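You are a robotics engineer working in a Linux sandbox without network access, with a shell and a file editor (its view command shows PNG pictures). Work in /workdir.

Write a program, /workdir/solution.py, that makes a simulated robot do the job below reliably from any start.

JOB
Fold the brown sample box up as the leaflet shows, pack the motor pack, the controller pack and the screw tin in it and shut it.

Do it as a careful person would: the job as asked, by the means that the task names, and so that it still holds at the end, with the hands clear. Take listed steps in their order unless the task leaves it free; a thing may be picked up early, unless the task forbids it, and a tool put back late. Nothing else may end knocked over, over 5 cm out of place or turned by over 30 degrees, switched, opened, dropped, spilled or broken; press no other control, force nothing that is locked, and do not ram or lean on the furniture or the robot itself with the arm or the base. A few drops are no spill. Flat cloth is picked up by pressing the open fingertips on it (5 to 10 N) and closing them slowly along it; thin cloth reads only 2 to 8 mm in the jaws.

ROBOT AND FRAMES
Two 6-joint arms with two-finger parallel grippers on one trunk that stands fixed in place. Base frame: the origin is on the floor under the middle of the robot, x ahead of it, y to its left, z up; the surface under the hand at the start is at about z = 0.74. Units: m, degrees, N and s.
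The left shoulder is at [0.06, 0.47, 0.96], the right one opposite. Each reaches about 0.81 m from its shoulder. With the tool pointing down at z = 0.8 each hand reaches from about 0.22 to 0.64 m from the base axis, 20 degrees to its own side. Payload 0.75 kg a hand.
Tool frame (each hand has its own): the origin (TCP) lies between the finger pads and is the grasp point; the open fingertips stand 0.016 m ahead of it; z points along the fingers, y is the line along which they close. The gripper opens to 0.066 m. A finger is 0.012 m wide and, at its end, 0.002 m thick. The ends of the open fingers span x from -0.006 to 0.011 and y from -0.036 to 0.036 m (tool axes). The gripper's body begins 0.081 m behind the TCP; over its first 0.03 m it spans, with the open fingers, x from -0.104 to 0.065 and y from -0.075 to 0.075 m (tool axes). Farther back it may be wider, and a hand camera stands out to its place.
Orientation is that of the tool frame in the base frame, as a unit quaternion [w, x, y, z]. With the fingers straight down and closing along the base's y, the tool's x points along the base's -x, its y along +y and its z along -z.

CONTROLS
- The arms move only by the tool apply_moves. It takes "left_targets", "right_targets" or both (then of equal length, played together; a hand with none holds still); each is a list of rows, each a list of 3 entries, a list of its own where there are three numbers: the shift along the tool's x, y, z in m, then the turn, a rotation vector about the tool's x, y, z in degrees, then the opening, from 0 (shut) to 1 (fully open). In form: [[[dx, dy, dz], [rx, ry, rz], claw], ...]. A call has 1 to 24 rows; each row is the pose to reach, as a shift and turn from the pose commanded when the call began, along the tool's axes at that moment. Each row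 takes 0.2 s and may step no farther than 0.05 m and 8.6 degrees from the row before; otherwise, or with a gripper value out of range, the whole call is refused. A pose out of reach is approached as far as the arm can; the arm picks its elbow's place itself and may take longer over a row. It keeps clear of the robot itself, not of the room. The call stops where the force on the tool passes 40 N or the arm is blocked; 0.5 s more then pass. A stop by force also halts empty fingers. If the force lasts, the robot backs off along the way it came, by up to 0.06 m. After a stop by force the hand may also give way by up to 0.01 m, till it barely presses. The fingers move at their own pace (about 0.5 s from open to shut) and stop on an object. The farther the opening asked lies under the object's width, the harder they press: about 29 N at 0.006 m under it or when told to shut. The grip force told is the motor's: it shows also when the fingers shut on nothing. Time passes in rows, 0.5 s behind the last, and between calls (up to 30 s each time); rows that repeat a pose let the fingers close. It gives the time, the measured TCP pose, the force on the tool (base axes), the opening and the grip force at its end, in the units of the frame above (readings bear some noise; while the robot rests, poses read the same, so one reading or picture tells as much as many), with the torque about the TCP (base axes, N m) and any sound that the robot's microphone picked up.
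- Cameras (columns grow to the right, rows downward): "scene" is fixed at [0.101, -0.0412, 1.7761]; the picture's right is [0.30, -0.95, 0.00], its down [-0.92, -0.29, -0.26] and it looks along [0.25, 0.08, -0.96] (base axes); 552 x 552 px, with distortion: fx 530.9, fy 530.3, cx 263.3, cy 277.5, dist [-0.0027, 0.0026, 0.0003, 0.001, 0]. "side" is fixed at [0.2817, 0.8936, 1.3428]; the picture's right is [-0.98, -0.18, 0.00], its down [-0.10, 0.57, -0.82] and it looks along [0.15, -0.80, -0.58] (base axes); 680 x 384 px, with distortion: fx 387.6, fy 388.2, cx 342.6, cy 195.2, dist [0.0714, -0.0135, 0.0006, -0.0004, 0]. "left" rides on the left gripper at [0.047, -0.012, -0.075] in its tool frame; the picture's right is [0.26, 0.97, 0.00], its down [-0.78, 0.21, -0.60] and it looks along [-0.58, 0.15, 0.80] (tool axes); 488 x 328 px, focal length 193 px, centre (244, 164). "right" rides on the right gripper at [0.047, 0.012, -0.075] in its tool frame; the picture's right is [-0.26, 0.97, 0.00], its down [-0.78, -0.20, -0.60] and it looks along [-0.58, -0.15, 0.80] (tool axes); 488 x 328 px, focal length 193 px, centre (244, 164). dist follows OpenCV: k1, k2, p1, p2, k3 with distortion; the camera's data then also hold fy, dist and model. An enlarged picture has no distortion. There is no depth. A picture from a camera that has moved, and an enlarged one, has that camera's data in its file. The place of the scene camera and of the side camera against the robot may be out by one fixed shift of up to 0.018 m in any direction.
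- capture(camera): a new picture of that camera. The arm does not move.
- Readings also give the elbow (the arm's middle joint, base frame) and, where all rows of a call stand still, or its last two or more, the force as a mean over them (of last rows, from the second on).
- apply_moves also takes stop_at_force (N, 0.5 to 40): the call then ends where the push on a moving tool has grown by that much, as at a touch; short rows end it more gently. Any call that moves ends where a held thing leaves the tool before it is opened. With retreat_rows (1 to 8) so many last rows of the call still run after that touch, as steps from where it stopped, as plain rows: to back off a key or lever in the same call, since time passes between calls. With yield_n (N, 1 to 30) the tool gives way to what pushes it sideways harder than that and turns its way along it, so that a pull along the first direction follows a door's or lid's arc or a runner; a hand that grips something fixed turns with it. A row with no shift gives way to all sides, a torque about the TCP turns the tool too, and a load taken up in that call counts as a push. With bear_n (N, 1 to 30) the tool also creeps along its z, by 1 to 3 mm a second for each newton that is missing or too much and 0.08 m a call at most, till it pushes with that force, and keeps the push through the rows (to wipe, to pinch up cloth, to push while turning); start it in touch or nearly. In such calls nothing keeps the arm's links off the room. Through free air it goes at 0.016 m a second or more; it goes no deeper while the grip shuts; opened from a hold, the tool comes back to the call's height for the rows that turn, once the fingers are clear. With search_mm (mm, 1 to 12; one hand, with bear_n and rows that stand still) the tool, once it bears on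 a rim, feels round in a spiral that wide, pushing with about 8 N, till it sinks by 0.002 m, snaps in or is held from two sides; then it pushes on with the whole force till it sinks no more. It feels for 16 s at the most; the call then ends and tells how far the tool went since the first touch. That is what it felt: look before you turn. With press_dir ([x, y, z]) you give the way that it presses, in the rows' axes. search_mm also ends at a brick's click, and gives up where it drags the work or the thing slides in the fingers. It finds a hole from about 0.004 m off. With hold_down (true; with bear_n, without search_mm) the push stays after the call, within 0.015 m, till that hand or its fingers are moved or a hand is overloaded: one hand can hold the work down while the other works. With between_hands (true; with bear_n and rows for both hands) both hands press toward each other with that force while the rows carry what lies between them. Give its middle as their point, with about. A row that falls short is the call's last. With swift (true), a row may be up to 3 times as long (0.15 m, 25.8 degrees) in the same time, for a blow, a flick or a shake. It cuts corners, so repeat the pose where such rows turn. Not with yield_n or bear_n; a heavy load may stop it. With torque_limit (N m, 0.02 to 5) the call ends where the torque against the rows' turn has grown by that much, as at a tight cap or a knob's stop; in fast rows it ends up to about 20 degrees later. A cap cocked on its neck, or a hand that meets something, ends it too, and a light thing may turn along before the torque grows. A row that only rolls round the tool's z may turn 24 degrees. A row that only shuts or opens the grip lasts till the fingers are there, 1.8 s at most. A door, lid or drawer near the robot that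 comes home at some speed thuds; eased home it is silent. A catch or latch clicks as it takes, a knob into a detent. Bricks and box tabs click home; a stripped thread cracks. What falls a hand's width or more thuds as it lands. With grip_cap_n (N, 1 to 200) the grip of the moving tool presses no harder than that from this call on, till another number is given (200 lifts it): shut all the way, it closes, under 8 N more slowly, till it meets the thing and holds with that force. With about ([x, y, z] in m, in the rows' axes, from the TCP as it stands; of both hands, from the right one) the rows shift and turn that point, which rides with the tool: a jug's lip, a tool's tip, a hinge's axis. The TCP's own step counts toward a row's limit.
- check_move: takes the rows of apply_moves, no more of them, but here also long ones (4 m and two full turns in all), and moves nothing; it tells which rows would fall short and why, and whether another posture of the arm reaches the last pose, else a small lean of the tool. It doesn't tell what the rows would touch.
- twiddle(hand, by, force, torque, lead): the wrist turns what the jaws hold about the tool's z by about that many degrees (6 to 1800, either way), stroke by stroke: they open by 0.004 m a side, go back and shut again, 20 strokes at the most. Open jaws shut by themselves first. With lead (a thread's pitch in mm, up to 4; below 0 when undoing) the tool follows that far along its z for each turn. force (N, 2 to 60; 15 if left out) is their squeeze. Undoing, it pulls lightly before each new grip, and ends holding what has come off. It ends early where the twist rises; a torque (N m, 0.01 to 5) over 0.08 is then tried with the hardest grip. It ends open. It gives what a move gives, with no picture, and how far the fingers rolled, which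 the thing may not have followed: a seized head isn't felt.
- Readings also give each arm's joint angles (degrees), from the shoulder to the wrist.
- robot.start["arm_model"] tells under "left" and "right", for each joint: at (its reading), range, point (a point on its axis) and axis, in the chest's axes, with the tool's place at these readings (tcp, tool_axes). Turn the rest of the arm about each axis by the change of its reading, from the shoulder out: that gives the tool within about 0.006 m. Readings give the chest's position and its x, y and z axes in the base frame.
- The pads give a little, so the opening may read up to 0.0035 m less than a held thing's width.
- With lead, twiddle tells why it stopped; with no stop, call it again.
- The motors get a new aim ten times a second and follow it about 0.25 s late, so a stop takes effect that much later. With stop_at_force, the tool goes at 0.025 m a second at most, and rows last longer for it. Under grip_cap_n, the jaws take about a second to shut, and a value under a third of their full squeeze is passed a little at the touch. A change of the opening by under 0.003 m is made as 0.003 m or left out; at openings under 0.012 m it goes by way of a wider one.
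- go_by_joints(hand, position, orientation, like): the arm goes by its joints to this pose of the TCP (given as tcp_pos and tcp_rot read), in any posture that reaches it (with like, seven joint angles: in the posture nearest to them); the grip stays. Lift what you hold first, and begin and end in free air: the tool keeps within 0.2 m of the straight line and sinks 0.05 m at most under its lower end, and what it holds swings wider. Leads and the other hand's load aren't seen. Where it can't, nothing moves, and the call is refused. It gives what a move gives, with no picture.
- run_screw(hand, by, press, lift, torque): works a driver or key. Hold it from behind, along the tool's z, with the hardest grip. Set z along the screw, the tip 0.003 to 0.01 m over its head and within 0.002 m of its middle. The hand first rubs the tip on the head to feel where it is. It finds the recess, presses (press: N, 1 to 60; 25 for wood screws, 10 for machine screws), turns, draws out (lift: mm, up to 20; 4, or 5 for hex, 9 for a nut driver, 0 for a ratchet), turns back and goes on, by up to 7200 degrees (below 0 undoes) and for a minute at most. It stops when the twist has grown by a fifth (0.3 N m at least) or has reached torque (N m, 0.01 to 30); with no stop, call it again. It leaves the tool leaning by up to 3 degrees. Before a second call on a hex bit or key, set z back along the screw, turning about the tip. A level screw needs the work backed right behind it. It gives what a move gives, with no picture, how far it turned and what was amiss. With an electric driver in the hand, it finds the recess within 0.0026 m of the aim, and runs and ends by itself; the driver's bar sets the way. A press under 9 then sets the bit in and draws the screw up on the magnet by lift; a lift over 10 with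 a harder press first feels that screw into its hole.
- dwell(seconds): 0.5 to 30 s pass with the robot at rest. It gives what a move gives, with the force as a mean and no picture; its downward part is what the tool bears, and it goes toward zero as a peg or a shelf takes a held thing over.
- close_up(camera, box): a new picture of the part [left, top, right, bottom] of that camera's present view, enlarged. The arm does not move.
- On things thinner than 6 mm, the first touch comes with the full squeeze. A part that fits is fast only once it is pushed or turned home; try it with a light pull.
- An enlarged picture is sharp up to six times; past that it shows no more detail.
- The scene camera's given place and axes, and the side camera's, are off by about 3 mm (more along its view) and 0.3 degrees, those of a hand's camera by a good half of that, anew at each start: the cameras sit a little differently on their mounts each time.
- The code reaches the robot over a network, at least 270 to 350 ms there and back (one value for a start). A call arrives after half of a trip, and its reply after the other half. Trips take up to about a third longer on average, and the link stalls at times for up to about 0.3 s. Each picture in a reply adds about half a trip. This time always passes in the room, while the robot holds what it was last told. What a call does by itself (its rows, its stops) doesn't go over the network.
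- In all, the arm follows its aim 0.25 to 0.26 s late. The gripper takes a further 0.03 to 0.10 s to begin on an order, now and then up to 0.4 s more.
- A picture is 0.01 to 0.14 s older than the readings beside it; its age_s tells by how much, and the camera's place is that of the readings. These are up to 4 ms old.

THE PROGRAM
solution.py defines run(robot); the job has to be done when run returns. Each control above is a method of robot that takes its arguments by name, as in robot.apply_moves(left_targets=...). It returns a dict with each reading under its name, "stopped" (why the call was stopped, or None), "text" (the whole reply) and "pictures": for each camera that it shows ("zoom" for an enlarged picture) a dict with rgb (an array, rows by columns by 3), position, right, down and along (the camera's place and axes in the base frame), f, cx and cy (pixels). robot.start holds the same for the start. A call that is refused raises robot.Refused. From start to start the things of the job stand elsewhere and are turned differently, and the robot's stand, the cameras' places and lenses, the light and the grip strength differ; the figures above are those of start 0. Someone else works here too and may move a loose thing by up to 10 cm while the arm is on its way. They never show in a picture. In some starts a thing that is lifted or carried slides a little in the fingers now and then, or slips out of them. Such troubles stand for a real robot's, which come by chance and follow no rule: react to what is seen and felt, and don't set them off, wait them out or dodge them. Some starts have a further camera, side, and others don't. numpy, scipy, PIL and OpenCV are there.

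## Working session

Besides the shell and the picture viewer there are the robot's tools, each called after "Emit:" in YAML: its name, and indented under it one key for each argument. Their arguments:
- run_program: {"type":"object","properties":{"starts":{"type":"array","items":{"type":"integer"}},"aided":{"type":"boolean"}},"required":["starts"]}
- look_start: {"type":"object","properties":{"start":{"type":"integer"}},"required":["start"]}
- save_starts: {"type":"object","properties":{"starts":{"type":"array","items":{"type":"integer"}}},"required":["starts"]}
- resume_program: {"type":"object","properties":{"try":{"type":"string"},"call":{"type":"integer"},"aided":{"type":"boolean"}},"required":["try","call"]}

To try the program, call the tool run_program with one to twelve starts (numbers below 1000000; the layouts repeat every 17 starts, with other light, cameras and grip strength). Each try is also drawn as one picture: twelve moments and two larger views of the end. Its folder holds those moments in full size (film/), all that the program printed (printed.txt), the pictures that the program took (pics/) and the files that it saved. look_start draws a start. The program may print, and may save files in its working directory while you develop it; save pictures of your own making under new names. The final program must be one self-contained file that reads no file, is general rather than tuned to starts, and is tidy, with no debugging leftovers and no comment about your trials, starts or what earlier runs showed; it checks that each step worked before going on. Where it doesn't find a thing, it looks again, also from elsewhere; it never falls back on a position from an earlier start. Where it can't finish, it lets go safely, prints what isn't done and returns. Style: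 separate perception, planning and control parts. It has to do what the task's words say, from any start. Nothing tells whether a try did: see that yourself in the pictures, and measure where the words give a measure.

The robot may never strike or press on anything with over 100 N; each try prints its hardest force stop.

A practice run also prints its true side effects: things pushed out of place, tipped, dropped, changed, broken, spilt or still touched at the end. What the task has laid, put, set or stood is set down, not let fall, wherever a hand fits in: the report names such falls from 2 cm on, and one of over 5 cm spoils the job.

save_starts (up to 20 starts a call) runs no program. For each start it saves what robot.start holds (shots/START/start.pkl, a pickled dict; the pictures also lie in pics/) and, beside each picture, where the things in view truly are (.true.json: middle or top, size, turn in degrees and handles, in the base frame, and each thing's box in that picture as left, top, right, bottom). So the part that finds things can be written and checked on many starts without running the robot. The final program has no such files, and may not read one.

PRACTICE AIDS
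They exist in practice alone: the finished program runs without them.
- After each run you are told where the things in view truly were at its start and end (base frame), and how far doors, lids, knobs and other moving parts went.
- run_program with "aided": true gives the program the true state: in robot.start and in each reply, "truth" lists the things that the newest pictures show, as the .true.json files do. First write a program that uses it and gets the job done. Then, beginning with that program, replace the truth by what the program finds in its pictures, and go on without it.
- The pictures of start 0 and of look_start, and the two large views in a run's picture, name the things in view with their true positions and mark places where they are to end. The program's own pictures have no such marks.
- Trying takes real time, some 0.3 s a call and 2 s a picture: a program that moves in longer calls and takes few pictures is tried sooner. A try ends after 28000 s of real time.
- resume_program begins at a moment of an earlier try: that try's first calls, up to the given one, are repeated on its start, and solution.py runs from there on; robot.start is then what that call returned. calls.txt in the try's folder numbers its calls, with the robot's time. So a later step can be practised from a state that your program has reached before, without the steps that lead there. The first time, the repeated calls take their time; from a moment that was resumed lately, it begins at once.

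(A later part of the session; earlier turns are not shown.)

```bash
cd /workdir; cat dev/sk.py
```

```text
from core import *
from scipy.optimize import least_squares
DRY=.03
PIV={'box':(0,0),'left side':(-.0915,0),'right side':(.0915,0),'front wall':(0,-.0765),'back wall':(0,.0765)}
def tframe(b):
    P=[];Q=[]
    for k,v in PIV.items():
        t=b.truth.get(k)
        if t and t['n']==b.n: P.append(v); Q.append((t['centre'] if k=='box' else t['pivot'])[:2])
    P=np.array(P);Q=np.array(Q); y0=b.truth['box']['yaw']
    f=lambda x:np.r_[(P@Rz(x[2])[:2,:2].T+x[:2]-Q).ravel()/.0003,(x[2]-y0)/.3]
    x=least_squares(f,[*Q[0],y0]).x; return Fr(x[:2],x[2])
def locate(b):
    b.cap('scene'); F=b.mem['F']=tframe(b); b.save(); print(b.n,'frame',F.o[:2].round(4),round(F.yaw,1),b.ang()); return F
def feasible(b,h,wps):
    a=b.arm[h]; keep=a.q
    try:
        a.q=b.best_q(h,wps[0][0],wps[0][1])[2]; r=b.rows(h,wps,.02,6); q=np.array([x[3] for x in r])
        return np.degrees(np.minimum(q-a.K.lim[:,0],a.K.lim[:,1]-q)).min(),np.degrees(np.abs(np.diff(q,axis=0)).sum())
    except Plan as e: return -1,0
    finally: a.q=keep
def up(w,dz,g=None): return (w[0]+[0,0,dz],w[1],w[2] if g is None else g,np.zeros(3))
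def travel(b,h,w,clear=.09):
    p,R=b.aim(h); z=.74+clear+.016
    if p[2]<z-.002: b.move(**{h:[(A(p[0],p[1],z),R,None,np.zeros(3))]})
    w=up(w,max(0,z-w[0][2]))
    if getattr(b.arm[h],'dirty',0): b.arm[h].dirty=0; b.jump(h,w)
    else: b.go(h,w,step=.033)
def park(b,h): travel(b,h,PARK[h])
# ---------------------------------------------------------------- items
def grasp_R(az,tilt):
    """closing axis horizontal, hand camera toward azimuth az+180, fingers leaning toward az"""
    return Rz(az)@Ry(-tilt)@DOWN
def pick(b,h,c,az,tilt,width):
    R=grasp_R(az,tilt); z=.005+.007*abs(sd(tilt)); back=A(cd(az),sd(az),0)*np.tan(np.radians(tilt))*(.011-z)
    w=(A(c[0],c[1],.74+z)+back-R@TIP,R,1.,np.zeros(3)); b.arm[h].off=TIP
    travel(b,h,w); b.move(**{h:[up(w,.035)]}); b.learn(h); b.move(**{h:[w]},step=.01)
    b.move(**{h:[(None,None,0.)]},hold=6,grip_cap_n=14); print(b.n,'pick',b.last[h+'_opening'],b.last[h+'_grasp_force'],b.err(h))
    return w[0]-A(c[0],c[1],.74),R
def place(b,h,held,c,turn,floor=0.,lift=.03,opening=1.):
    d,R=held; w=(A(c[0],c[1],.74+floor)+Rz(turn)@d,Rz(turn)@R,None,np.zeros(3))
    p,R0=b.aim(h); op=b.last[h+'_opening']; top=up(w,p[2]+lift-w[0][2]); d=top[0]-p; d[2]=0; k=max(0,1-.16/np.linalg.norm(d))
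    for seg in([(p+[0,0,.03],R0)],[(p+d*k+[0,0,.03],R0@rv(vr(R0.T@w[1])*k)),(p+d*k+[0,0,lift],None)],[top]):
        r=b.move(**{h:seg},step=.02); print(b.n,'carry',b.last[h+'_opening'],b.force(h),b.err(h))
        if r['stopped'] or b.last[h+'_opening']<op-.004: return False
    b.move(**{h:[up(w,.01),(w[0],w[1],None,A(0,0,-3))]},step=.008,hold=1); print(b.n,'set',b.force(h),b.err(h))
    b.move(**{h:[(None,None,opening)]},hold=3); b.move(**{h:[up(w,.07)]},step=.015); return True
# ---------------------------------------------------------------- blank
def drag(b,F,G,at=(0,.03),h='left',f=6):
    best=None
    for roll in(0,90,-90,180):
        path=[Fr(F.o[:2]+(G.o[:2]-F.o[:2])*t,F.yaw+(G.yaw-F.yaw)*t).w([*at,.003],DOWN@Rz(roll),1.,F=[0,0,-f]) for t in np.linspace(0,1,5)]
        if feasible(b,h,path)[0]>3: best=path; break
    b.arm[h].off=TIP; w=best[0]
    travel(b,h,w); b.move(**{h:[up(w,.012)]}); b.learn(h); b.move(**{h:[up(w,0),w]},step=.004,hold=1)
    b.move(**{h:best[1:]},step=.01,ang=2.5,hold=1); print(b.n,'dragged',b.force(h),b.err(h),b.ang())
    b.move(**{h:[up(best[-1],0),up(best[-1],.008)]},step=.002); b.move(**{h:[up(best[-1],.06)]})
def gap(a,th,phi,L):
    A_=A(-a,.0015+.002*sd(phi)); y=A(cd(phi),sd(phi)); z=A(sd(phi),-cd(phi)); n=A(sd(th),-cd(th)); C=L*A(cd(th),sd(th))+.0015*n
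    if th-phi<90 and (C-A_)@z<0: return (C-A_)@y
    return (.0015-n@A_)/(n@y)
def rest(th): return max(0,.555*th-4.7)
class Stop(Exception): pass
class Fold:
    def __init__(s,b,h,F,hinge,az,L,flip=None,roll=44,name=None):
        s.b,s.h,s.F,s.H,s.az,s.L,s.roll,s.name=b,h,F,A(*hinge,0),az,L,roll,name; s.a=.015; s.phi=0; s.k=1.; s.H0=s.H
        opts=[]
        for s.sg in((1,-1) if flip is None else (flip,)):
            opts.append((feasible(b,h,[up(s.w(-3,.066),.09),s.w(-3,.066),s.w(roll,.05),s.w(roll,.01)]),s.sg))
        s.sg=max(opts,key=lambda o:min(o[0][0],15)-o[0][1]*.01)[1]; print('fold flip',s.sg,[round(o[0][0]) for o in opts])
    def R(s,phi): return Rz(s.az)@Ry(-phi)@DOWN@Rz(90*s.sg)
    def w(s,phi,op,claw=None,f=0,dz=0,bias=0):
        return s.F.w(s.H+Rz(s.az)@A(-s.a,0,dz+.003+.002*max(0,sd(phi))),s.R(phi),(op if claw is None else claw)/.066,A(.002,-s.sg*op/2,.016),F=Rz(s.az)@A(-bias,0,-f*s.k))
    def face(s,phi,r,claw,dx=0):
        return s.F.w(s.H+Rz(s.az)@A(dx-r*sd(phi),0,.0015+r*cd(phi)),s.R(phi),claw/.066,F=[0,0,0])
    def mv(s,wp,**k):
        r=s.b.move(**{s.h:wp},**k)['stopped']
        if r: s.st('stop')
        if r and 'held thing' not in r: raise Stop
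    def op(s): return s.b.last[s.h+'_opening']
    def tip(s,side): return Rz(-s.az)@(s.F.tip(s.b,s.h,A(.002,side*s.sg*s.op()/2,.016))-s.H*1000)
    def st(s,*t):
        b=s.b; G=tframe(b); d=Rz(-s.az)@(s.F.R.T@(G.P(s.H0)-s.F.P(s.H)))*1000
        print(b.n,*[round(float(x),4) if isinstance(x,float) else x for x in t],'A',s.tip(-1).round(1),'Bz',s.tip(1)[2].round(1),'op',s.op(),b.last[s.h+'_grasp_force'],(Rz(-s.az)@s.F.R.T@b.force(s.h)).round(),'H',d[0].round(1),'yaw',round(G.yaw-s.F.yaw,1),'TH',b.truth[s.name]['now'])
    def hover(s,phi):
        b=s.b; b.arm[s.h].off=fin(-s.sg); w=s.w(phi,.066)
        travel(b,s.h,w); s.mv([up(w,.008)],step=.02); b.learn(s.h)
    def press(s,phi,f):
        s.mv([s.w(phi,.066,dz=.004),s.w(phi,.066),s.w(phi,.066,f=f)],step=.004); s.phi=phi
    def release(s,f=9):
        op=s.op(); n=max(3,int((.066-op)/.0045)); p=s.phi; x0=s.tip(-1)[0]
        s.mv([s.w(p,op,f=f)]+[s.w(p*(1-(i-1)/n),op+min(.066-op,max(.004,(.066-op)*i/n)),f=f) for i in range(1,n+1)]+[s.w(0,.066,f=f)],ang=6.5); s.phi=0
        s.H=s.H+Rz(s.az)@A((s.tip(-1)[0]-x0)/1000,0,0); s.st('released'); s.mv([s.w(0,.066),s.w(0,.066,dz=.004)],step=.004)
    def lift(s,f=23,bias=6):
        L=s.L; s.a=min(.066-L-.0055,.018); s.hover(-2); s.press(-2,f); claw=s.a+L-.014
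        s.mv([s.w(-2,s.a+L-.001,claw,f)],hold=5,grip_cap_n=8); s.st('pinch')
        op=s.op(); s.shift(op+.0005-L); a=s.a; wp=[s.w(p,op,claw,f) for p in(-2.7,-3.3,-3.3)]+[s.w(-3.1,op,claw,f,bias=bias)]
        for th in np.r_[np.arange(.3,4,.8),np.arange(4.5,10,1.4),np.arange(11,90,2.8)]:
            x,z=a+L*cd(th),L*sd(th)-.003; phi=np.degrees(np.arctan2(z,x))
            if phi>s.roll or th-phi>24: break
            d=np.hypot(x,z)-.001; wp.append(s.w(phi,d,claw,f,bias=bias)); s.phi,top=phi,th
        s.mv(wp,ang=3.2); s.st('lift',top,d,a); ok=s.op()>claw+.002; s.rebase(s.op()+.001,top) if ok else 0; s.release(); return rest(top) if ok else 0
    def shift(s,a):
        s.H=s.H+Rz(s.az)@A(a-s.a,0,0); s.a=a
    def rebase(s,d,th):
        s.H=s.H+Rz(s.az)@A(s.tip(-1)[0]/1000+s.a,0,0)
    def stick(s,th0,lead,roll):
        L,a=s.L,s.a; hh=L*sd(th0)-.003; path=[]
        for th in np.arange(th0,130,4.):
            x,z=a+L*cd(th),L*sd(th)-.003
            op=np.sqrt(max(x*x+z*z-hh*hh,1e-4)); phi=np.degrees(np.arctan2(z,x)-np.arctan2(hh,op))
            if path and(phi>roll or th-phi>lead): break
            path.append((phi,op,th))
        return path
    def turn(s,th0,goal,f=20,bias=3):
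        L=s.L; s.a=min(.026,.066-L*cd(th0)-.006)
        if getattr(s.b.arm[s.h],'dirty',0): s.hover(0)
        s.press(0,f); s.st('press',s.a)
        path=s.stick(th0,58,s.roll); phi,op,th=path[-1]; claw=op-(.003 if th-phi>=50 else .009)
        s.mv([s.w(0,path[0][1],claw,f)]*4+[s.w(p,o,claw,f,bias=bias) for p,o,t in path],ang=4,grip_cap_n=6); s.phi=phi; s.st('turn',phi,op,th)
        if th-phi<50: s.release(); return rest(th)
        a=s.a; op=claw; wp=[]; p0=phi; roll=s.roll+1; top=min(goal,90+roll+np.degrees(np.arcsin((a*cd(roll)-.0015)/L)))
        for t in np.arange(th,min(125,goal-4),.5):
            phi=np.clip(t-62,p0,roll); d=gap(a,t,phi,L)
            if op-d>=.0032: op=d
            elif phi-s.phi<4: continue
            wp.append(s.w(phi,op,f=f,bias=bias)); s.phi=phi
        roll=min(roll,max(p0,top-62)); end=gap(a,top,roll,L); s.phi=roll
        s.mv(wp+[s.w(roll,(op+end)/2,end-.003,f,bias=bias),s.w(roll,end,end-.003,f,bias=bias)],ang=5,hold=4,grip_cap_n=16); s.st('over',end,top)
        s.release(); return 99
    def flatten(s,th0,f=20,bias=3,low=5):
        L=s.L; s.a=a=L+.010; phi=22; s.mv([s.w(phi,.066,dz=.006)]); s.press(phi,f); s.st('press')
        s.mv([s.w(phi,o,f=f,bias=bias) for o in np.linspace(.0625,.028,9)]+[s.w(p,.028,f=f) for p in np.linspace(phi,low,6)],hold=2,grip_cap_n=20); s.st('flat')
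        s.mv([s.w(phi,.028,f=9)],ang=5); s.phi=phi
        s.mv([s.w(phi,o,f=9) for o in np.linspace(.033,.066,7)]+[s.w(phi,.066),s.w(phi,.066,dz=.004)]); s.st('released')
    def relook(s):
        s.F=s.b.mem['F']=tframe(s.b); s.H=s.H0; return s.b.truth[s.name]['now']
    def above(s):
        s.a=.01; s.b.arm[s.h].off=fin(-s.sg); w=s.w(0,.066); travel(s.b,s.h,w); s.mv([up(w,.008)],step=.02); s.b.learn(s.h)
    def fold(s,goal):
        s.lift(); th=s.relook()
        for _ in range(3):
            if s.turn(th,goal)==99: break
            th=s.relook()
        return s.relook()
def mv(b,**k):
    if b.move(**k)['stopped']: raise Stop
def ear_grip(b,h,F,sx,sy,goal=125,dwell=0,r=.036,press=0):
    Hh=A(sx*.0915,sy*.0735,0); sgn=sx*sy
    def w(t,flip,z=.02,claw=0.,dx=0):
        Q=Rz(sgn*t); return F.w(Hh+Q@A(sx*dx,sy*r,z),Q@DOWN@Rz(flip),claw/.066,F=[0,0,-press*np.clip((t-40)/30,0,1)*(claw==0)])
    sc={f:feasible(b,h,[w(0,f,.1),w(0,f)]+[w(t,f) for t in np.linspace(0,goal,8)]) for f in(90,-90)}; f=max(sc,key=lambda f:sc[f][0]); print(sc)
    b.arm[h].off=TIP; travel(b,h,w(0,f,claw=.045,dx=.008)); mv(b,**{h:[w(0,f,.06,.045,.008)]}); b.learn(h)
    mv(b,**{h:[w(0,f,.02,.045,.008),w(0,f,claw=.012,dx=.002),w(0,f,claw=.012)]},hold=1,grip_cap_n=200); mv(b,**{h:[w(0,f)]},grip_cap_n=12); print(b.n,'grip',b.last[h+'_opening'],b.ang())
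    mv(b,**{h:[w(t,f) for t in np.linspace(0,goal,21)]},hold=dwell*5); print(b.n,'turned',b.last[h+'_opening'],b.last[h+'_wrist_torque'],b.ang())
    mv(b,**{h:[w(t,f) for t in np.linspace(goal,70,10)]+[w(70,f,claw=.02)]*2+[w(70,f,.08,claw=.02)]}); print(b.n,'left',b.ang())

def carry(b,h,F,G,sx,Y=0.):
    def w(F,flip,z=.02,claw=0.,dx=0): return F.w([sx*(.0915+dx),Y,z],DOWN@Rz(flip),claw/.066,F=[0,0,0])
    Fs=[Fr(F.o[:2]+(G.o[:2]-F.o[:2])*t,F.yaw+(G.yaw-F.yaw)*t) for t in np.linspace(0,1,6)]
    sc={f:feasible(b,h,[w(F,f,.1)]+[w(H,f) for H in Fs]) for f in(90,-90)}; f=max(sc,key=lambda f:sc[f][0])
    b.arm[h].off=TIP; travel(b,h,w(F,f,claw=.045,dx=.006)); mv(b,**{h:[w(F,f,.06,.045,.006)]}); b.learn(h)
    mv(b,**{h:[w(F,f,.02,.045,.006),w(F,f,claw=.012,dx=.002),w(F,f,claw=.012)]},hold=1,grip_cap_n=200); mv(b,**{h:[w(F,f)]},grip_cap_n=14)
    mv(b,**{h:[w(H,f) for H in Fs]},step=.015,ang=3,hold=1)
    mv(b,**{h:[w(G,f,claw=.03,dx=.005)]*3+[w(G,f,.08,.03,.005)]})
def sound(r): return [l for l in r['text'].split('\n') if not l.startswith(('left','right','chest','clock'))]
def anchor(b,h,F,p,R,f=18):
    b.arm[h].off=TIP; w=F.w([*p,.003+.003],R,0.)
    travel(b,h,w); mv(b,**{h:[up(w,.012)]}); b.learn(h); mv(b,**{h:[up(w,0),(*w[:3],A(0,0,-f))]},step=.005); print(b.n,'anchor',b.force(h),b.err(h))
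def chain(fw,top,r=36):
    u=lambda a:A(-cd(a),sd(a)); out=lambda a:A(-sd(a),-cd(a))*1.5
    B=A(0,1.5)+49.5*u(fw)+7*u(fw+top*(.25+.25*(top/180)**2))+r*u(fw+top)+out(fw+top)
    return B,lambda s:A(0,1.5)+s*u(fw)+out(fw)
def grip_side(b,h,F,sx,Y=.03,tilt=25,f=10,cap=25):
    def w(flip,z=.016,claw=0.,dx=0,f=0): return F.w([sx*(.0915+dx),Y,z],Rx(-tilt if h=='left' else tilt)@DOWN@Rz(flip),claw/.066,F=[0,0,-f])
    sc={k:feasible(b,h,[w(k,.1),w(k)])[0] for k in(90,-90)}; k=max(sc,key=lambda k:min(sc[k],10)-3*(w(k)[1][1,0]*(1 if h=='left' else -1)>0)); print(sc,k)
    b.arm[h].off=TIP; travel(b,h,w(k,claw=.045,dx=.007)); mv(b,**{h:[w(k,.06,.045,.007)]}); b.learn(h)
    mv(b,**{h:[w(k,claw=.045,dx=.007),w(k,claw=.012,dx=.001),w(k,claw=.012)]},hold=1,grip_cap_n=200); mv(b,**{h:[w(k)]},grip_cap_n=cap)
    mv(b,**{h:[w(k,f=f)]}); print(b.n,'side held',b.last[h+'_opening'],b.err(h),b.force(h),b.ang())
def let_go(b,h,claw=.03):
    p,R=b.aim(h); b.move(**{h:[(p,R,None,np.zeros(3))]+[(p,R,claw/.066)]*3+[(p+[0,0,.08],R)]})
def front(b,F,h='right',T=45,X=-.03):
    def w(y,z,t,op,flip,claw=None):
        R=Rx(t)@DOWN@Rz(flip); sg=1 if flip==0 else -1
        return F.w([X,y/1000-.0765,z/1000],R,(op if claw is None else claw)/66,A(.002,sg*op/2000,.016),F=[0,0,0])
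    def pinch(fw,top,s,fl,claw=None):
        B,wall=chain(fw,top); d=B-wall(s); return w(*B,np.degrees(np.arctan2(d[1],d[0])),np.hypot(*d),fl,claw)
    def path(fl):
        return [[w(-115,14,T,0,fl)],[w(-113,2.5,T,0,fl),w(-99,2.5,T,0,fl),w(-94,20,T,0,fl),w(-85,36,T,0,fl),w(-64,62,T,0,fl),w(-38,82,T,0,fl)],
          [w(-12,90,T,30,fl),w(*chain(88,30,38)[0],T,60,fl)],[w(*chain(90,45,38)[0],T,60,fl),w(*chain(90,60,38)[0],T,60,fl)],[w(*chain(90,75,37)[0],T,60,fl),pinch(88,92,18,fl)],[pinch(88,107,18,fl),pinch(88,122,18,fl)],[pinch(88,137,18,fl)],[pinch(88,152,18,fl)],[pinch(89,166,17,fl)],[pinch(90,180,14,fl,claw=4)]]
    sc={f:feasible(b,h,sum(path(f),[])) for f in(0,180)}; fl=max(sc,key=lambda f:sc[f][0]); print(sc)
    b.arm[h].off=TIP; P=path(fl); travel(b,h,P[0][0])
    for i,seg in enumerate(P):
        last=i==len(P)-1
        r=b.move(**{h:seg},step=.006,ang=4,hold=3*last,grip_cap_n=25 if last else 200)
        if i==0: b.learn(h)
        e=b.err(h); print(b.n,i,e,b.force(h).round(),b.last[h+'_opening'],sound(r),b.ang())
        if r['stopped'] or np.abs(e).max()>12: break
    p,R=b.aim(h); b.move(**{h:[(p,R,.4)]*3+[(p+[0,-.005,.09],R,.4)]}); print(b.ang())
SH={'left':A(.06,.47,.96),'right':A(.06,-.47,.96)}
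def other(h): return 'left' if h=='right' else 'right'
def lean(h,p,t):
    d=np.array(p)-SH[h]; az=np.degrees(np.arctan2(d[1],d[0])); return Rz(az)@Ry(-t)@Rz(-az),az
def hold(b,h,F,p,f=16,tilt=20):
    L,az=lean(h,F.P([*p,0]),tilt); anchor(b,h,F,p,F.R.T@L@Rz(az)@DOWN,f)
def unhold(b,h):
    p,R=b.aim(h); b.move(**{h:[(p,R,None,np.zeros(3)),(p+[0,0,.01],R)]},step=.005); b.move(**{h:[(p+[0,0,.1],R)]})
def ear_path(h,F,sx,sy,goal,flip,tilt,r=.036,op=.009):
    Hh=A(sx*.0915,sy*.0735,0); L=F.R.T@lean(h,F.P(Hh),tilt)[0]@F.R
    def w(t,z=.014,claw=op,dx=0):
        Q=Rz(sx*sy*t); return F.w(Hh+Q@A(sx*(dx+.0015-op/2),sy*r,z),L@Q@DOWN@Rz(flip),claw/.066,F=[0,0,0])
    return [w(0,.06,.045,.011)],[w(0,claw=.045,dx=.011),w(0,claw=.022,dx=.007),w(0)]+[w(t) for t in np.linspace(0,goal,25)],[w(t) for t in np.linspace(goal,85,11)]+[w(80,claw=.02)]*2+[w(80,.07,claw=.02)]
def ear(b,h,F,sx,sy,goal=150):
    for tilt in(0,8,15):
        sc={f:feasible(b,h,sum(ear_path(h,F,sx,sy,goal,f,tilt),[]))[0] for f in(90,-90)}; f=max(sc,key=sc.get)
        if sc[f]>3: break
    print('ear',tilt,sc); P=ear_path(h,F,sx,sy,goal,f,tilt)
    b.arm[h].off=TIP; travel(b,h,P[0][0],.07); mv(b,**{h:P[0]}); b.learn(h)
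    mv(b,**{h:P[1]},ang=6.5,grip_cap_n=200); print(b.n,'turned',b.err(h),b.ang()); mv(b,**{h:P[2]},ang=6.6); print(b.n,'left',b.ang())
def roll_path(F,sx,fl,T=45,X0=0,XB=64):
    sg=1 if fl==0 else -1
    def w(B,t,rho,op,claw=None,f=(0,0,0)):
        R=Rx(t)@Rz(sx*rho)@DOWN@Rz(fl); low=-np.sign(R[2,0]) if rho>0 else 0
        return F.w([sx*B[0]/1000,B[1]/1000-.0765,B[2]/1000],R,(op if claw is None else claw)/66,A(.002+low*.005*min(1,rho/20),sg*op/2000,.016),F=f)
    def ab(B,Q,claw=None,f=(0,0,0)):
        d=A(*B)-Q; D=np.hypot(d[1],d[2]); return w(B,np.degrees(np.arctan2(d[2],d[1])),np.degrees(np.arctan2(-d[0],D)),min(66,np.linalg.norm(d)),claw,f)
    c=lambda fw,top,r=36,X=XB:(X,*chain(fw,top,r)[0])
    def side(top,X,dy,dz,f,fw=89):
        B=c(fw,top); return ab(B,A(X,B[1]-dy,B[2]-dz),f=f)
    def pinch(fw,top,s,f=(0,0,0),claw=None): return ab(c(fw,top),A(XB,*chain(fw,top)[1](s)),claw,f)
    B=c(86,147)
    return [[w((X0,-115,14),T,0,0)],
      [w((X0,y,z),T,0,0) for y,z in((-113,2.5),(-99,2.5),(-94,20),(-85,36),(-64,62),(-38,82))],
      [w((X0+25,-12,90),T,20,20),w(c(88,30,38),T,50,60)],
      [side(45,116,24,27,(0,1,-1)),side(60,116,24,29,(0,1,-2)),side(70,114,24,29,(0,1,-2))],
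      [side(72,X,24,29,(0,1,-2)) for X in(108,102,96,91)],
      [side(90,91,24,29,(-sx,0,-3)),side(110,91,24,27,(-sx,0,-3))],
      [side(130,91,21,21,(-sx,0,-3),88),side(147,91,18,16,(-sx,-1,-3),86)],
      [ab(B,A(*Q),f=(0,-2,-3)) for Q in((99,8,10),(101,-4,9),(99,-14,9),(85,-16,9),(XB,-14,12))],
      [pinch(88,152,16,(0,0,-2))],[pinch(89,166,16,(0,0,-1))],[pinch(90,180,14,claw=4)]]
def front(b,F,sx=1,h='right'):
    sc={f:feasible(b,h,sum(roll_path(F,sx,f),[])) for f in(0,180)}; fl=max(sc,key=lambda f:sc[f][0]); print(sc)
    b.arm[h].off=TIP; P=roll_path(F,sx,fl); travel(b,h,P[0][0])
    for i,seg in enumerate(P):
        last=i==len(P)-1
        r=b.move(**{h:seg},step=.006,ang=4,hold=3*last,grip_cap_n=25 if last else 200)
        if i==0: b.learn(h)
        e=b.err(h); print(b.n,i,e,b.force(h).round(),b.last[h+'_opening'],sound(r),' '.join(x for x in b.ang().split() if 'BE' not in x))
        if r['stopped'] or np.abs(e).max()>14: break
    b.zoom_at('side',F.P([0.05,-.06,.03]),.08)
    p,R=b.aim(h); b.move(**{h:[(p,R,.4)]*3+[(p+[0,-.005,.09],R,.4)]}); print(b.ang())

# ---------------------------------------------------------------- lid
def u2(a): return A(cd(a),sd(a))
def n2(a): return A(sd(a),-cd(a))
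def on_back(be,s,out=1.5): return A(76.5,1.5)+s*u2(be)+out*n2(be)
def on_lid(be,la,s,out=1.5): return on_back(be,49.2,0)+s*u2(be+la)+out*n2(be+la)
def on_flap(be,la,th,r,out=1.5): return on_lid(be,la,142.7,0)+r*u2(be+la+th)+out*n2(be+la+th)
def yz(p,X=0.): return A(X,p[0]/1000,p[1]/1000)
def lidang(b): return ' '.join(x for x in b.ang().split() if x[:2] not in('LF','RF','FW','IW','WT','LS','RS'))
def choose(b,h,paths,need=4):
    best=None
    for k,P in paths:
        m=feasible(b,h,sum(P,[]))[0]
        if m>need: print('chose',k,round(m)); return P
    raise Plan('no variant')
def pinch_front(b,F,h='right',X=.03):
    def w(z,claw,fl,t,f=0): return F.w([X,-.0735,z],Ry(-t)@DOWN@Rz(fl),claw/66,F=[0,0,-f])
    P=choose(b,h,(((fl,t),[[w(.07,30,fl,t)],[w(.02,30,fl,t),w(.02,18,fl,t)],[w(.02,0,fl,t)],[w(.02,0,fl,t,6)]]) for t in(0,12) for fl in(0,180)))
    b.arm[h].off=TIP; travel(b,h,P[0][0]); mv(b,**{h:P[0]}); b.learn(h); mv(b,**{h:P[1]},grip_cap_n=200); mv(b,**{h:P[2]},grip_cap_n=18); mv(b,**{h:P[3]})
def raise_path(F,th0,fl,X,rho,top):
    def w(be,la,th,claw=0,r=14,out=0): return F.w(yz(on_flap(be,la,th,r,out),X),Rx(be+la+th-90)@Ry(-rho)@DOWN@Rz(fl),claw/66,F=[0,0,0])
    def leg(a,c,n): return [w(*(A(*a)+(A(*c)-A(*a))*t)) for t in np.linspace(0,1,n)[1:]]
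    k=[(0,0,th0),(3,30,th0-15),(5,64,th0-20),(top-12,12,th0-20),(top*.55-4,28,th0-10)]
    return [[w(0,0,th0,24,70,-3)],[w(0,0,th0,24,out=-3),w(0,0,th0,12),w(0,0,th0,12)],[w(0,0,th0)],leg(k[0],k[1],6)+leg(k[1],k[2],7),leg(k[2],k[3],12),leg(k[3],k[4],8),[w(*k[4],20)]*3+[w(*k[4],20,70)]]
def raise_lid(b,F,th0,h='left'):
    P=choose(b,h,(((top,rho,fl),raise_path(F,th0,fl,-.04,rho,top)) for top in(97,87,77) for rho in(0,15) for fl in(0,180)))
    b.arm[h].off=TIP; travel(b,h,P[0][0]); mv(b,**{h:P[0]}); b.learn(h)
    for seg,k in zip(P[1:],(dict(grip_cap_n=200),dict(grip_cap_n=14),{},{},{},{})):
        r=b.move(**{h:seg},step=.015,ang=5,**k); print(b.n,b.err(h),b.force(h).round(),b.last[h+'_opening'],r['stopped'],lidang(b))
def straddle(F,Ap,Bp,fl,X,rho,f=(0,0,0)):
    d=Bp-Ap; op=min(np.hypot(*d),66); T=np.degrees(np.arctan2(-d[1],d[0])); sg=-1 if fl==0 else 1
    return F.w(yz(Ap,X),Rx(-T)@Ry(-rho)@DOWN@Rz(fl),op/66,A(.002,sg*op/2000,.016),F=f)
def push_path(F,fl,X,rho,be0,la0):
    S=lambda a,c,f=(0,0,0):straddle(F,a,c,fl,X,rho,f)
    def free(be,la,s,out,T=66): a=on_lid(be,la,s,out); return S(a,a+40*A(cd(T),-sd(T)))
    def both(la,s,z=38,fb=1.5): return S(on_lid(90,la,s,2.5),on_back(90,z,2.5),(0,-fb,0))
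    return [[free(be0,la0,140,30)],[free(be0,la0,118,14),free(be0+8,la0+3,118,2.5),free(40,24,118,2.5),free(55,28,110,2.5),free(70,28,70,2.5),free(82,28,40,2.5),both(35,28)],[both(40,30),both(46,36),both(52,44),both(58,50)],[both(62,52)],[both(66,52)],[both(74,52)],[both(82,52,fb=0)],[free(90,70,52,25,35)]]
def shut(b,F,be0,la0,th0):
    L=choose(b,'left',(((rho,fl),push_path(F,fl,0,rho,be0,la0)) for rho in(0,15,30) for fl in(0,180)))
    def rp(fl,rho):
        w=lambda p,T=48,f=(0,0,0):F.w(yz(p),Rx(T)@Ry(-rho)@DOWN@Rz(fl),0.,F=f)
        fp=lambda la,th,out=3,r=21,f=0:w(on_flap(90,la,th,r,out),f=(0,*(-f*n2(90+la+th))))
        return [[w((-100,45))],[w((-80,32))],[w((-110,45)),w((-120,100)),w((-100,132)),fp(58,th0,14)],[fp(58,th0),fp(60,60,f=1),fp(62,75,f=2)],[fp(65,90,f=3),fp(69,106,f=4)],[fp(74,105,f=4),fp(78,102,f=4)],
                [w((-80,66)),w((-80,100),30),w(on_lid(90,78,128,14),25)],[w(on_lid(90,84,128,3),25,(0,0,-2)),w(on_lid(90,90,128,3),25,(0,0,-3)),w(on_lid(90,90,128,3),25,(0,0,-10))],[w(on_lid(90,90,128,6),25)],[w(on_lid(90,90,128,50),25)]]
    R=choose(b,'right',(((rho,fl),rp(fl,rho)) for rho in(0,15) for fl in(0,180)))
    def do(t,**k):
        r=b.move(step=.008,ang=4,**k); print(b.n,t,*[(b.err(h),b.force(h).round()) for h in HANDS if h in k],r['stopped'],sound(r),lidang(b))
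    b.arm['right'].off=TIP; b.arm['left'].off=TIP
    travel(b,'right',R[0][0]); mv(b,right=R[0],grip_cap_n=200); b.learn('right'); do('stop',right=R[1])
    travel(b,'left',up(L[0][0],0),.06) if 0 else None
    w=L[0][0]; travel(b,'left',(w[0]+F.R@A(0,.06,0),*w[1:])); mv(b,left=L[0],grip_cap_n=200); b.learn('left')
    do('up',left=L[1][:4]); do('wall',left=L[1][4:]); do('wings',left=L[2]); b.zoom_at('side',F.P([0,0,.08]),.13); do('over',right=R[2])
    do('flap1',right=R[3],left=L[3]); do('flap2',right=R[4],left=L[4]); b.zoom_at('scene',F.P([0,0,.08]),.13); do('in',right=R[5],left=L[5])
    do('top',right=R[6]); do('home',right=R[7],left=L[6]); do('leftoff',left=L[7]); do('ease',right=R[8]); do('off',right=R[9])
SLOT={'motor pack':(-.036,.026),'controller pack':(.042,.012),'screw tin':(-.03,-.03)}
def pack(b,F,name,h='right'):
    t=b.truth[name]; c=t['centre']; print(name,t)
    azs={'motor pack':t['yaw']+np.arange(0,360,90),'controller pack':t['yaw']+np.arange(0,360,180),'screw tin':np.arange(0,360,15)}[name]
    goal=F.P([*SLOT[name],0])
    for tilt in(0,10,20):
      for sg in(1,-1):
        for az in sorted(azs,key=lambda a:-abs(sd(a-F.yaw))):
          for azp in sorted((F.yaw+90,F.yaw-90),key=lambda a:-cd(a-az)):
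            def w(c,az,dz): R=grasp_R(az,tilt*sg); return (A(c[0],c[1],.747+dz)-R@TIP,R,1.)
            if feasible(b,h,[w(c,az,.1),w(c,az,0)])[0]>4 and feasible(b,h,[w(c,az,.0),w(c,az,.07),w(goal,azp,.07),w(goal,azp,0)])[0]>4:
                print('grasp',az,azp,tilt*sg); held=pick(b,h,c,az,tilt*sg,0)
                if b.last[h+'_opening']>DRY and place(b,h,held,goal,azp-az,.003,.07,min(1,(b.last[h+'_opening']+.011)/.066)): return
                park(b,h); b.cap('scene'); return pack(b,F,name,h)
    d=A(*c)-SH[h]; az=np.degrees(np.arctan2(d[1],d[0])); held=pick(b,h,c,az,35,0); place(b,h,held,(.55,-.15),0)
    b.truth[name]['centre']=[.55,-.15,.75]; b.cap('scene'); pack(b,F,name,h)

def tuck_path(h,F,sx,sy,fl,tilt,lean_out=0.):
    L=F.R.T@lean(h,F.P([sx*.0915,sy*.0735,0]),tilt)[0]@F.R
    def w(bx,by,ax=2.5,z=14,claw=None):
        op=ax-bx; return F.w([sx*(.0915+(ax+bx)/2000),sy*(.0735+by/1000),z/1000],L@DOWN@Rz(fl),(op if claw is None else claw)/66,F=[0,0,0])
    arc=[w(-33*sd(t)-2,33*cd(t)+10*sd(t)**.5*(t<150),np.interp(t,(130,160),(12,2.5))) for t in np.arange(70,166,8.)]
    return [[w(-26,36,22,62)],[w(-26,36,22),w(-32,30,14)]+arc+[w(-6,-32,claw=0)],[w(-6,-32,claw=0)]*2,[w(-20,-28,4),w(-32,-8,5),w(-34,16,6),w(-34,20,14),w(-34,20,14,66)]]
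def tuck(b,h,F,sx,sy=1):
    P=choose(b,h,(((t,fl),tuck_path(h,F,sx,sy,fl,t)) for t in(0,8,15) for fl in(90,-90)))
    b.arm[h].off=TIP; travel(b,h,P[0][0],.07); mv(b,**{h:P[0]},grip_cap_n=200); b.learn(h)
    for seg in P[1:]:
        r=b.move(**{h:seg},step=.012); print(b.n,'tuck',b.err(h),b.force(h).round(),b.last[h+'_opening'],r['stopped'],lidang(b))
def press_roll(b,F,h='right',f=14):
    def w(z,fl,f=0): return F.w([0,-.073,z],Rx(35)@DOWN@Rz(fl),1.,F=[0,0,-f])
    P=choose(b,h,((fl,[[w(.066,fl)],[w(.056,fl),w(.056,fl,f)]]) for fl in(90,-90)))
    b.arm[h].off=TIP; travel(b,h,P[0][0]); mv(b,**{h:P[0]},grip_cap_n=200); b.learn(h); mv(b,**{h:P[1]},step=.005); print('roll pressed',b.err(h),b.force(h))
```

```bash
cd /workdir; cat runs/052_start0/printed.txt | cut -c1-260; ls runs/052_start0 runs/052_start0/pics; ls v; cat dev/outline.py dev/vis.py dev/dry.py dev/mont.py; cat /tmp/je.py
```

```text
chose (0, 0) 25
chose (0, 0) 36
363 stop (array([-0.5, -1.1, -3.2]), array([-2., -2.,  3.])) None [] box [0.395, -0.011, 0.741] -9.0 t0 BW=16 LBE=93 Lw=91 lid=18 flap=42? RBE=87 Rw=95?
366 up (array([6.2, 1.9, 8.2]), array([ 0.,  2., -2.])) None [] box [0.395, -0.01, 0.741] -9.0 t0 BW=47 LBE=93? Lw=91 lid=37 flap=42 RBE=87? Rw=95
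367 wall (array([10.8, -0.9, 13.6]), array([-2.,  4.,  4.])) None [] box [0.395, -0.01, 0.741] -9.0 t0 BW=84 LBE=93 Lw=91 lid=30 flap=42? RBE=89 Rw=95
368 wings (array([ 9.7, -1.2, 12.1]), array([-0.,  3., -3.])) None [] box [0.394, -0.01, 0.741] -9.0 t0 BW=90 LBE=93 Lw=91 lid=43 flap=42? RBE=90 Rw=95
370 over (array([-1.2, -0.7, -2.9]), array([-2., -2.,  1.])) None [] box [0.393, -0.017, 0.741] -9.0 t0 BW=90 LBE=93 Lw=91 lid=38 flap=42 RBE=90 Rw=95
371 flap1 (array([ 9.3, -3.5, 15.7]), array([ 0.,  0., -2.])) (array([-0. , -1.1, -2.8]), array([1., 1., 2.])) None [] box [0.393, -0.018, 0.741] -9.0 t0 BW=90 LBE=93 Lw=91 lid=40 flap=42 RBE=90 Rw=95
372 flap2 (array([ 9.4, -4.2, 16.2]), array([-2.,  3.,  2.])) (array([-2.4,  3.3,  1. ]), array([-2., -2.,  2.])) None [] box [0.393, -0.019, 0.741] -9.0 t0 BW=90 LBE=93 Lw=91 lid=43 flap=42 RBE=90 Rw=95
374 in (array([ 9.5, -5.6, 17.2]), array([-3.,  3.,  3.])) (array([-1.7,  5.3,  2.1]), array([0., 1., 1.])) None [] box [0.393, -0.019, 0.741] -9.0 t0 BW=90 LBE=93 Lw=91 lid=51 flap=42 RBE=90 Rw=95
375 top (array([  3.9, -15. ,  -9.2]), array([ -3., -11.,  -2.])) None [] box [0.4, -0.022, 0.741] -8.0 t0 BW=90 LBE=93 Lw=91 lid=40 flap=96 RBE=90 Rw=95
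376 home (array([15. , -2.6, 17.8]), array([1., 2., 4.])) (array([ -1.4, -12.2, -16.5]), array([ 1., -2.,  8.])) None [] box [0.398, -0.019, 0.741] -10.0 t0 BW=84 LBE=93 Lw=91 lid=65 flap=107 RBE=89 Rw=95
377 leftoff (array([10.4, -1.1, 11.9]), array([ 4., -3., -1.])) None [] box [0.398, -0.019, 0.741] -9.0 t0 BW=85 LBE=90 Lw=91? lid=54 flap=65 RBE=89 Rw=95
378 ease (array([-0.3, -5.3, -3.8]), array([ 1., -0., -2.])) None [] box [0.397, -0.019, 0.741] -10.0 t0 BW=78 LBE=90 Lw=91 lid=50 flap=64 RBE=89 Rw=95
379 off (array([ 1.1, -2.7, -2.3]), array([-1.,  0., -3.])) None [] box [0.397, -0.019, 0.741] -10.0 t0 BW=78 LBE=90 Lw=91 lid=49 flap=58 RBE=89 Rw=95
384 frame [ 0.3953 -0.0226] -9.1 box [0.395, -0.023, 0.741] -9.0 t0 BW=49? FW=89 IW=94 LBE=90 LFE=90 Lw=91 LS=90 lid=31 flap=58 RBE=87? RFE=90? Rw=95 RS=89 WT=85
runs/052_start0:
calls.txt
cams.pkl
film
film.png
pics
printed.txt
solution.py
state.pkl

runs/052_start0/pics:
428_zoom.json
428_zoom.png
437_zoom.json
437_zoom.png
441_zoom.json
441_zoom.png
453_scene.json
453_scene.png
454_zoom.json
454_zoom.png
455_zoom.json
455_zoom.png
leaf.png
m.png
scenes0.png
scenes12.png
scenes6.png
import numpy as np, cv2
from scipy.spatial.transform import Rotation as Rot
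from scipy.optimize import least_squares
from vis import proj
H=[(0,-.179),(.033,-.179),(.035,-.1823),(.066,-.1823),(.068,-.179),(.0863,-.179),(.089,-.1263),(.093,-.1263),(.0943,-.1263),(.0943,-.133),(.129,-.133),(.139,-.1132),(.139,-.0735),(.1408,-.0735),(.1408,.0735),(.139,.0735),(.139,.1095),(.129,.129),(.0945,.129),(.0945,.133),(.103,.139),(.111,.148),(.120,.161),(.128,.1765),(.128,.246),(.0875,.262),(.0875,.2684),(.082,.2684),(.071,.309),(0,.309)]
OUT=np.array(H[1:-1]+[(-x,y) for x,y in H[-2:0:-1]])
def samples(poly,step=.004,minlen=.009):
    P=[];N=[]
    for a,b in zip(poly,np.roll(poly,-1,0)):
        L=np.linalg.norm(b-a)
        if L<minlen: continue
        n=max(1,int((L-.004)/step)); t=(b-a)/L
        for s in np.linspace(.003,L-.003,n): P.append(a+t*s); N.append((t[1],-t[0]))
    return np.array(P),np.array(N)
SP,SN=samples(OUT)
def card(rgb):
    f=cv2.GaussianBlur(rgb.astype(np.float32),(0,0),.7); s=f.sum(2)+20
    return (f[...,0]-f[...,2])/s, s/3
def moved(c,x):
    d=dict(c); R=Rot.from_rotvec(x[3:]).as_matrix()
    d['position']=c['position']+x[:3]
    for k in('right','down','along'): d[k]=R@c[k]
    return d
def samp(im,uv): 
    uv=(uv-.5).astype(np.float32); return cv2.remap(im,uv[...,0],uv[...,1],cv2.INTER_LINEAR,borderValue=0)
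def edges(c,P,N,reach,K,V):
    ok=((P-c['position'])@c['along'])>.04
    uv=proj(c,P); T=np.cross(N,[0,0,1]); t=proj(c,P+T*.001)-uv; t/=np.linalg.norm(t,axis=1)[:,None]
    n=np.stack([-t[:,1],t[:,0]],1); n*=np.sign(((proj(c,P+N*.001)-uv)*n).sum(1))[:,None]
    h,w=K.shape; ok&=(uv[:,0]>4)&(uv[:,0]<w-4)&(uv[:,1]>4)&(uv[:,1]<h-4)
    s=np.arange(-reach-3,reach+3.01,.5); G=uv[:,None]+s[None,:,None]*n[:,None]
    k=samp(K,G); v=samp(V,G)
    d=k[:,:-4]-k[:,4:]; d=d[:,4:-4]; s=s[6:-6]
    vv=np.minimum(v[:,:-12],v[:,12:]); d=np.where((vv>55)&(k[:,:-12]>.09)&(k[:,12:]<.09),d,0)
    i=np.clip(d.argmax(1),1,d.shape[1]-2); r=np.arange(len(i)); a,b,e=d[r,i-1],d[r,i],d[r,i+1]
    off=s[i]+.5*np.clip(.5*(a-e)/np.minimum(a-2*b+e,-1e-6),-1,1)
    ok&=b>.04
    return ok,uv+n*off[:,None],n
def fit_cam(c,o,Rb):
    K,V=card(c['rgb']); x=np.zeros(6)
    N=np.c_[SN,np.zeros(len(SN))]@Rb.T; P=o+np.c_[SP,np.zeros(len(SP))]@Rb.T
    P[:,2]=np.where(((c['position']-P)*N).sum(1)>0,.7405,.743)
    for reach in(22,14,8,4,3,2):
        ok,m,n=edges(moved(c,x),P,N,reach,K,V)
        if ok.sum()<12: return None
        f=lambda x:np.r_[((proj(moved(c,x),P[ok])-m[ok])*n[ok]).sum(1),x[:3]/.02*reach/4,x[3:]/.1*reach/4]
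        r=least_squares(f,x,loss='cauchy',f_scale=reach/5,x_scale=[.01]*3+[.05]*3); x=r.x
    res=r.fun[:-6]; C=np.linalg.inv(r.jac.T@r.jac)*.3**2
    return x,C,ok.sum(),np.median(np.abs(res)),P,m[ok],(P[ok],m[ok],n[ok])
import numpy as np, cv2, json
from PIL import Image
def load(f):
    c=json.load(open(f[:-4]+'.json')); c={k:(np.array(v) if isinstance(v,list) else v) for k,v in c.items()}
    c['rgb']=np.array(Image.open(f).convert('RGB')); return c
def proj(c,P):
    d=np.asarray(P,float)-c['position']; z=d@c['along']; x=(d@c['right'])/z; y=(d@c['down'])/z
    if 'dist' in c:
        k1,k2,p1,p2,k3=c['dist']; r=x*x+y*y; g=1+r*(k1+r*(k2+r*k3))
        x,y=x*g+2*p1*x*y+p2*(r+2*x*x),y*g+p1*(r+2*y*y)+2*p2*x*y
    return np.stack([c['cx']+c['f']*x,c['cy']+c.get('fy',c['f'])*y],-1)
def rect(c,o,ex,ey,xr,yr,res):
    xs=np.arange(xr[0],xr[1],res); ys=np.arange(yr[1],yr[0],-res)
    P=o+xs[None,:,None]*ex+ys[:,None,None]*ey
    uv=proj(c,P).astype(np.float32)-0.5
    return cv2.remap(c['rgb'],uv[...,0],uv[...,1],cv2.INTER_CUBIC)
# dry run: checks reach of a scripted experiment without the simulator
import sys,os,pickle,runpy,io,contextlib; sys.path.insert(0,'/workdir/dev')
import core; from core import *
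class Fake:
    def __init__(s,i): 
        s.start=pickle.load(open(f'/workdir/shots/{i}/start.pkl','rb'))
        import json; s.start['truth']=json.load(open(f'/workdir/shots/{i}/pics/000_scene.true.json'))['things']
def call(s,name,**k):
    s.n+=1
    for t in s.truth.values(): t['n']=s.n
    return {'stopped':None,'text':'','pictures':{c:None for c in('left','right','scene','side','zoom')}}
Bot.call=call; Bot.save=lambda s:None
Bot.read=lambda s,h:s.arm[h].K.fk(s.arm[h].q)[:2]; Bot.joints=lambda s,h:s.arm[h].q
core.calibrate=lambda b,F,v:F
import sk; sk.DRY=-1
_d=sk.drag
def drag(b,F,G,**k):
    _d(b,F,G,**k); b.mem['F']=G
sk.tframe=lambda b:b.mem["F"]; sk.drag=drag; sk.locate=lambda b:b.mem['F']
_m=Bot.move
def move(s,**k):
    r=_m(s,**k)
    for h in HANDS: s.last[h+'_opening']=s.arm[h].grip*.066+(.013 if k.get('grip_cap_n')==6 or k.get('ang')==3.2 else 0)
    return r
Bot.move=move
os.makedirs('/tmp/dry',exist_ok=True); os.chdir('/tmp/dry')
out=io.StringIO()
try:
    with contextlib.redirect_stdout(sys.stdout if '-v' in sys.argv else out): runpy.run_path('/workdir/solution.py')['run'](Fake(int(sys.argv[1]) if len(sys.argv)>1 else 0))
    print('dry ok')
except Exception as e:
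    import traceback; tb=traceback.extract_tb(e.__traceback__); print([(t.filename.split('/')[-1],t.lineno) for t in tb[3:]],repr(e)); print(out.getvalue()[-300:])
import sys,glob
from PIL import Image, ImageDraw
def mont(fs,out,cols=4,w=480):
    ims=[Image.open(f).convert('RGB') for f in fs]
    ims=[im.resize((w,int(im.height*w/im.width)),Image.LANCZOS) for im in ims]
    rows=[ims[i:i+cols] for i in range(0,len(ims),cols)]
    H=sum(max(i.height for i in r) for r in rows)
    W=Image.new('RGB',(w*min(cols,len(ims)),H)); y=0;k=0
    for r in rows:
        for j,im in enumerate(r):
            W.paste(im,(j*w,y)); ImageDraw.Draw(W).text((j*w+3,y+3),fs[k].split('/')[-1][:-4],fill=(255,0,0)); k+=1
        y+=max(i.height for i in r)
    W.save(out)
if __name__=='__main__':
    run=sys.argv[1]
    d=sorted(glob.glob('/workdir/runs/*'))[-1] if run=='-' else glob.glob(f'/workdir/runs/{run}*')[0]
    sel=sys.argv[2] if len(sys.argv)>2 else ':'
    fs=[f for f in sorted(glob.glob(d+'/pics/*.png')) if not f.split('/')[-1].startswith('000')]
    if ':' in sel: fs=eval('fs[%s]'%sel)
    else: fs=[fs[int(i)] for i in sel.split(',')]
    print(d,len(fs))
    mont(fs,'/workdir/v/m.png',int(sys.argv[3]) if len(sys.argv)>3 else 4,int(sys.argv[4]) if len(sys.argv)>4 else 400)
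import sys,pickle; sys.path.insert(0,'/workdir/dev')
from core import *
st=pickle.load(open(f'/workdir/runs/{sys.argv[1]}/state.pkl','rb')); h=sys.argv[2]
for n in range(int(sys.argv[3]),int(sys.argv[4])):
    arm,mem,tr=pickle.loads(st[n]); a=arm[h]; L=mem['last']; q=np.radians(np.array(L[h+'_joint angles'])[IDX])
    mq=a.K.ik(np.array(L[h+'_tcp_pos']),qR(L[h+'_tcp_rot']),q)[0]; qc=a.K.ik(*a.cmd,a.q)[0]
    print(n,'q',np.degrees(a.q).round(),'err',np.degrees(mq-a.q).round(2),'m-cmd',np.degrees(mq-qc).round(2),'lag',np.degrees(a.lag[:3]).round(2),'s',a.s.round(1),'jr-mq',np.degrees(q-mq).round(1))
```

View /workdir/start0/pics/000_scene.png

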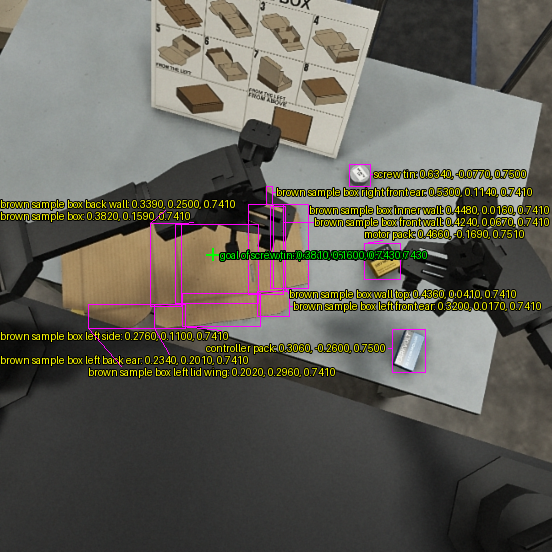

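View /workdir/v/leaf.png

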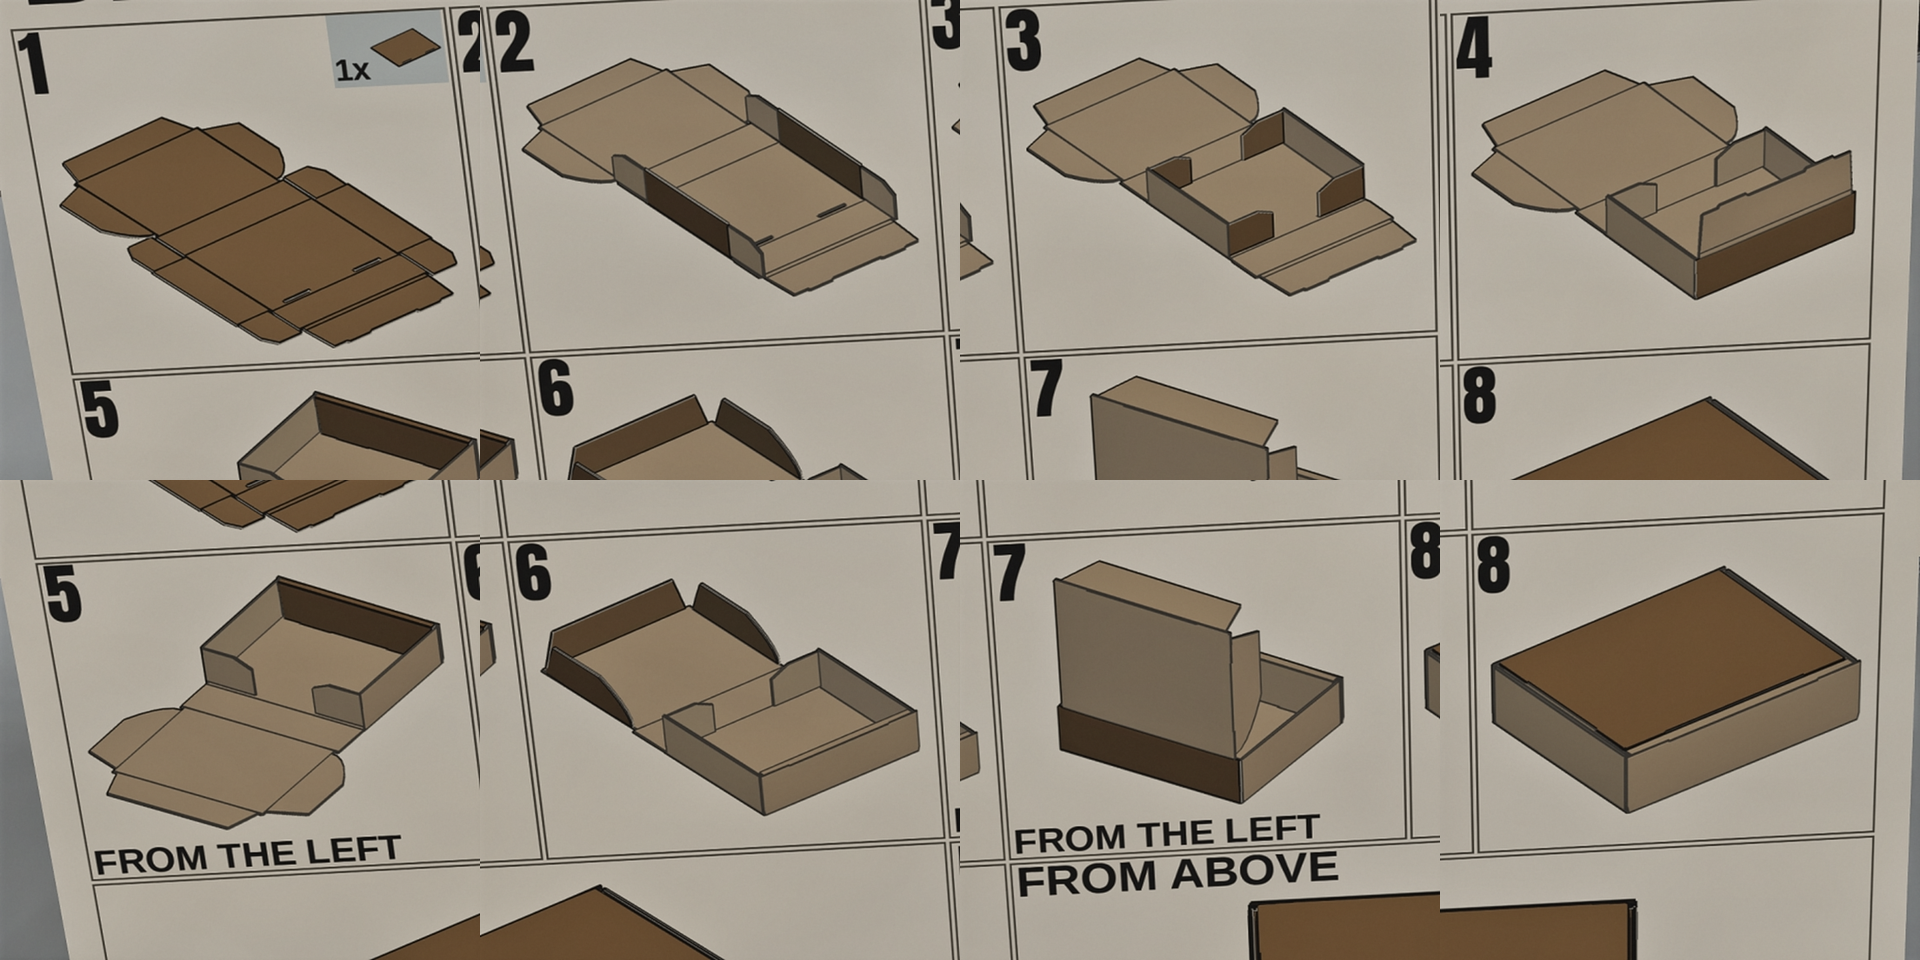

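```bash
cd /workdir; python3 dev/mont.py 052 0,1,2,4,5 3 560
```

```text
/workdir/runs/052_start0 5
```

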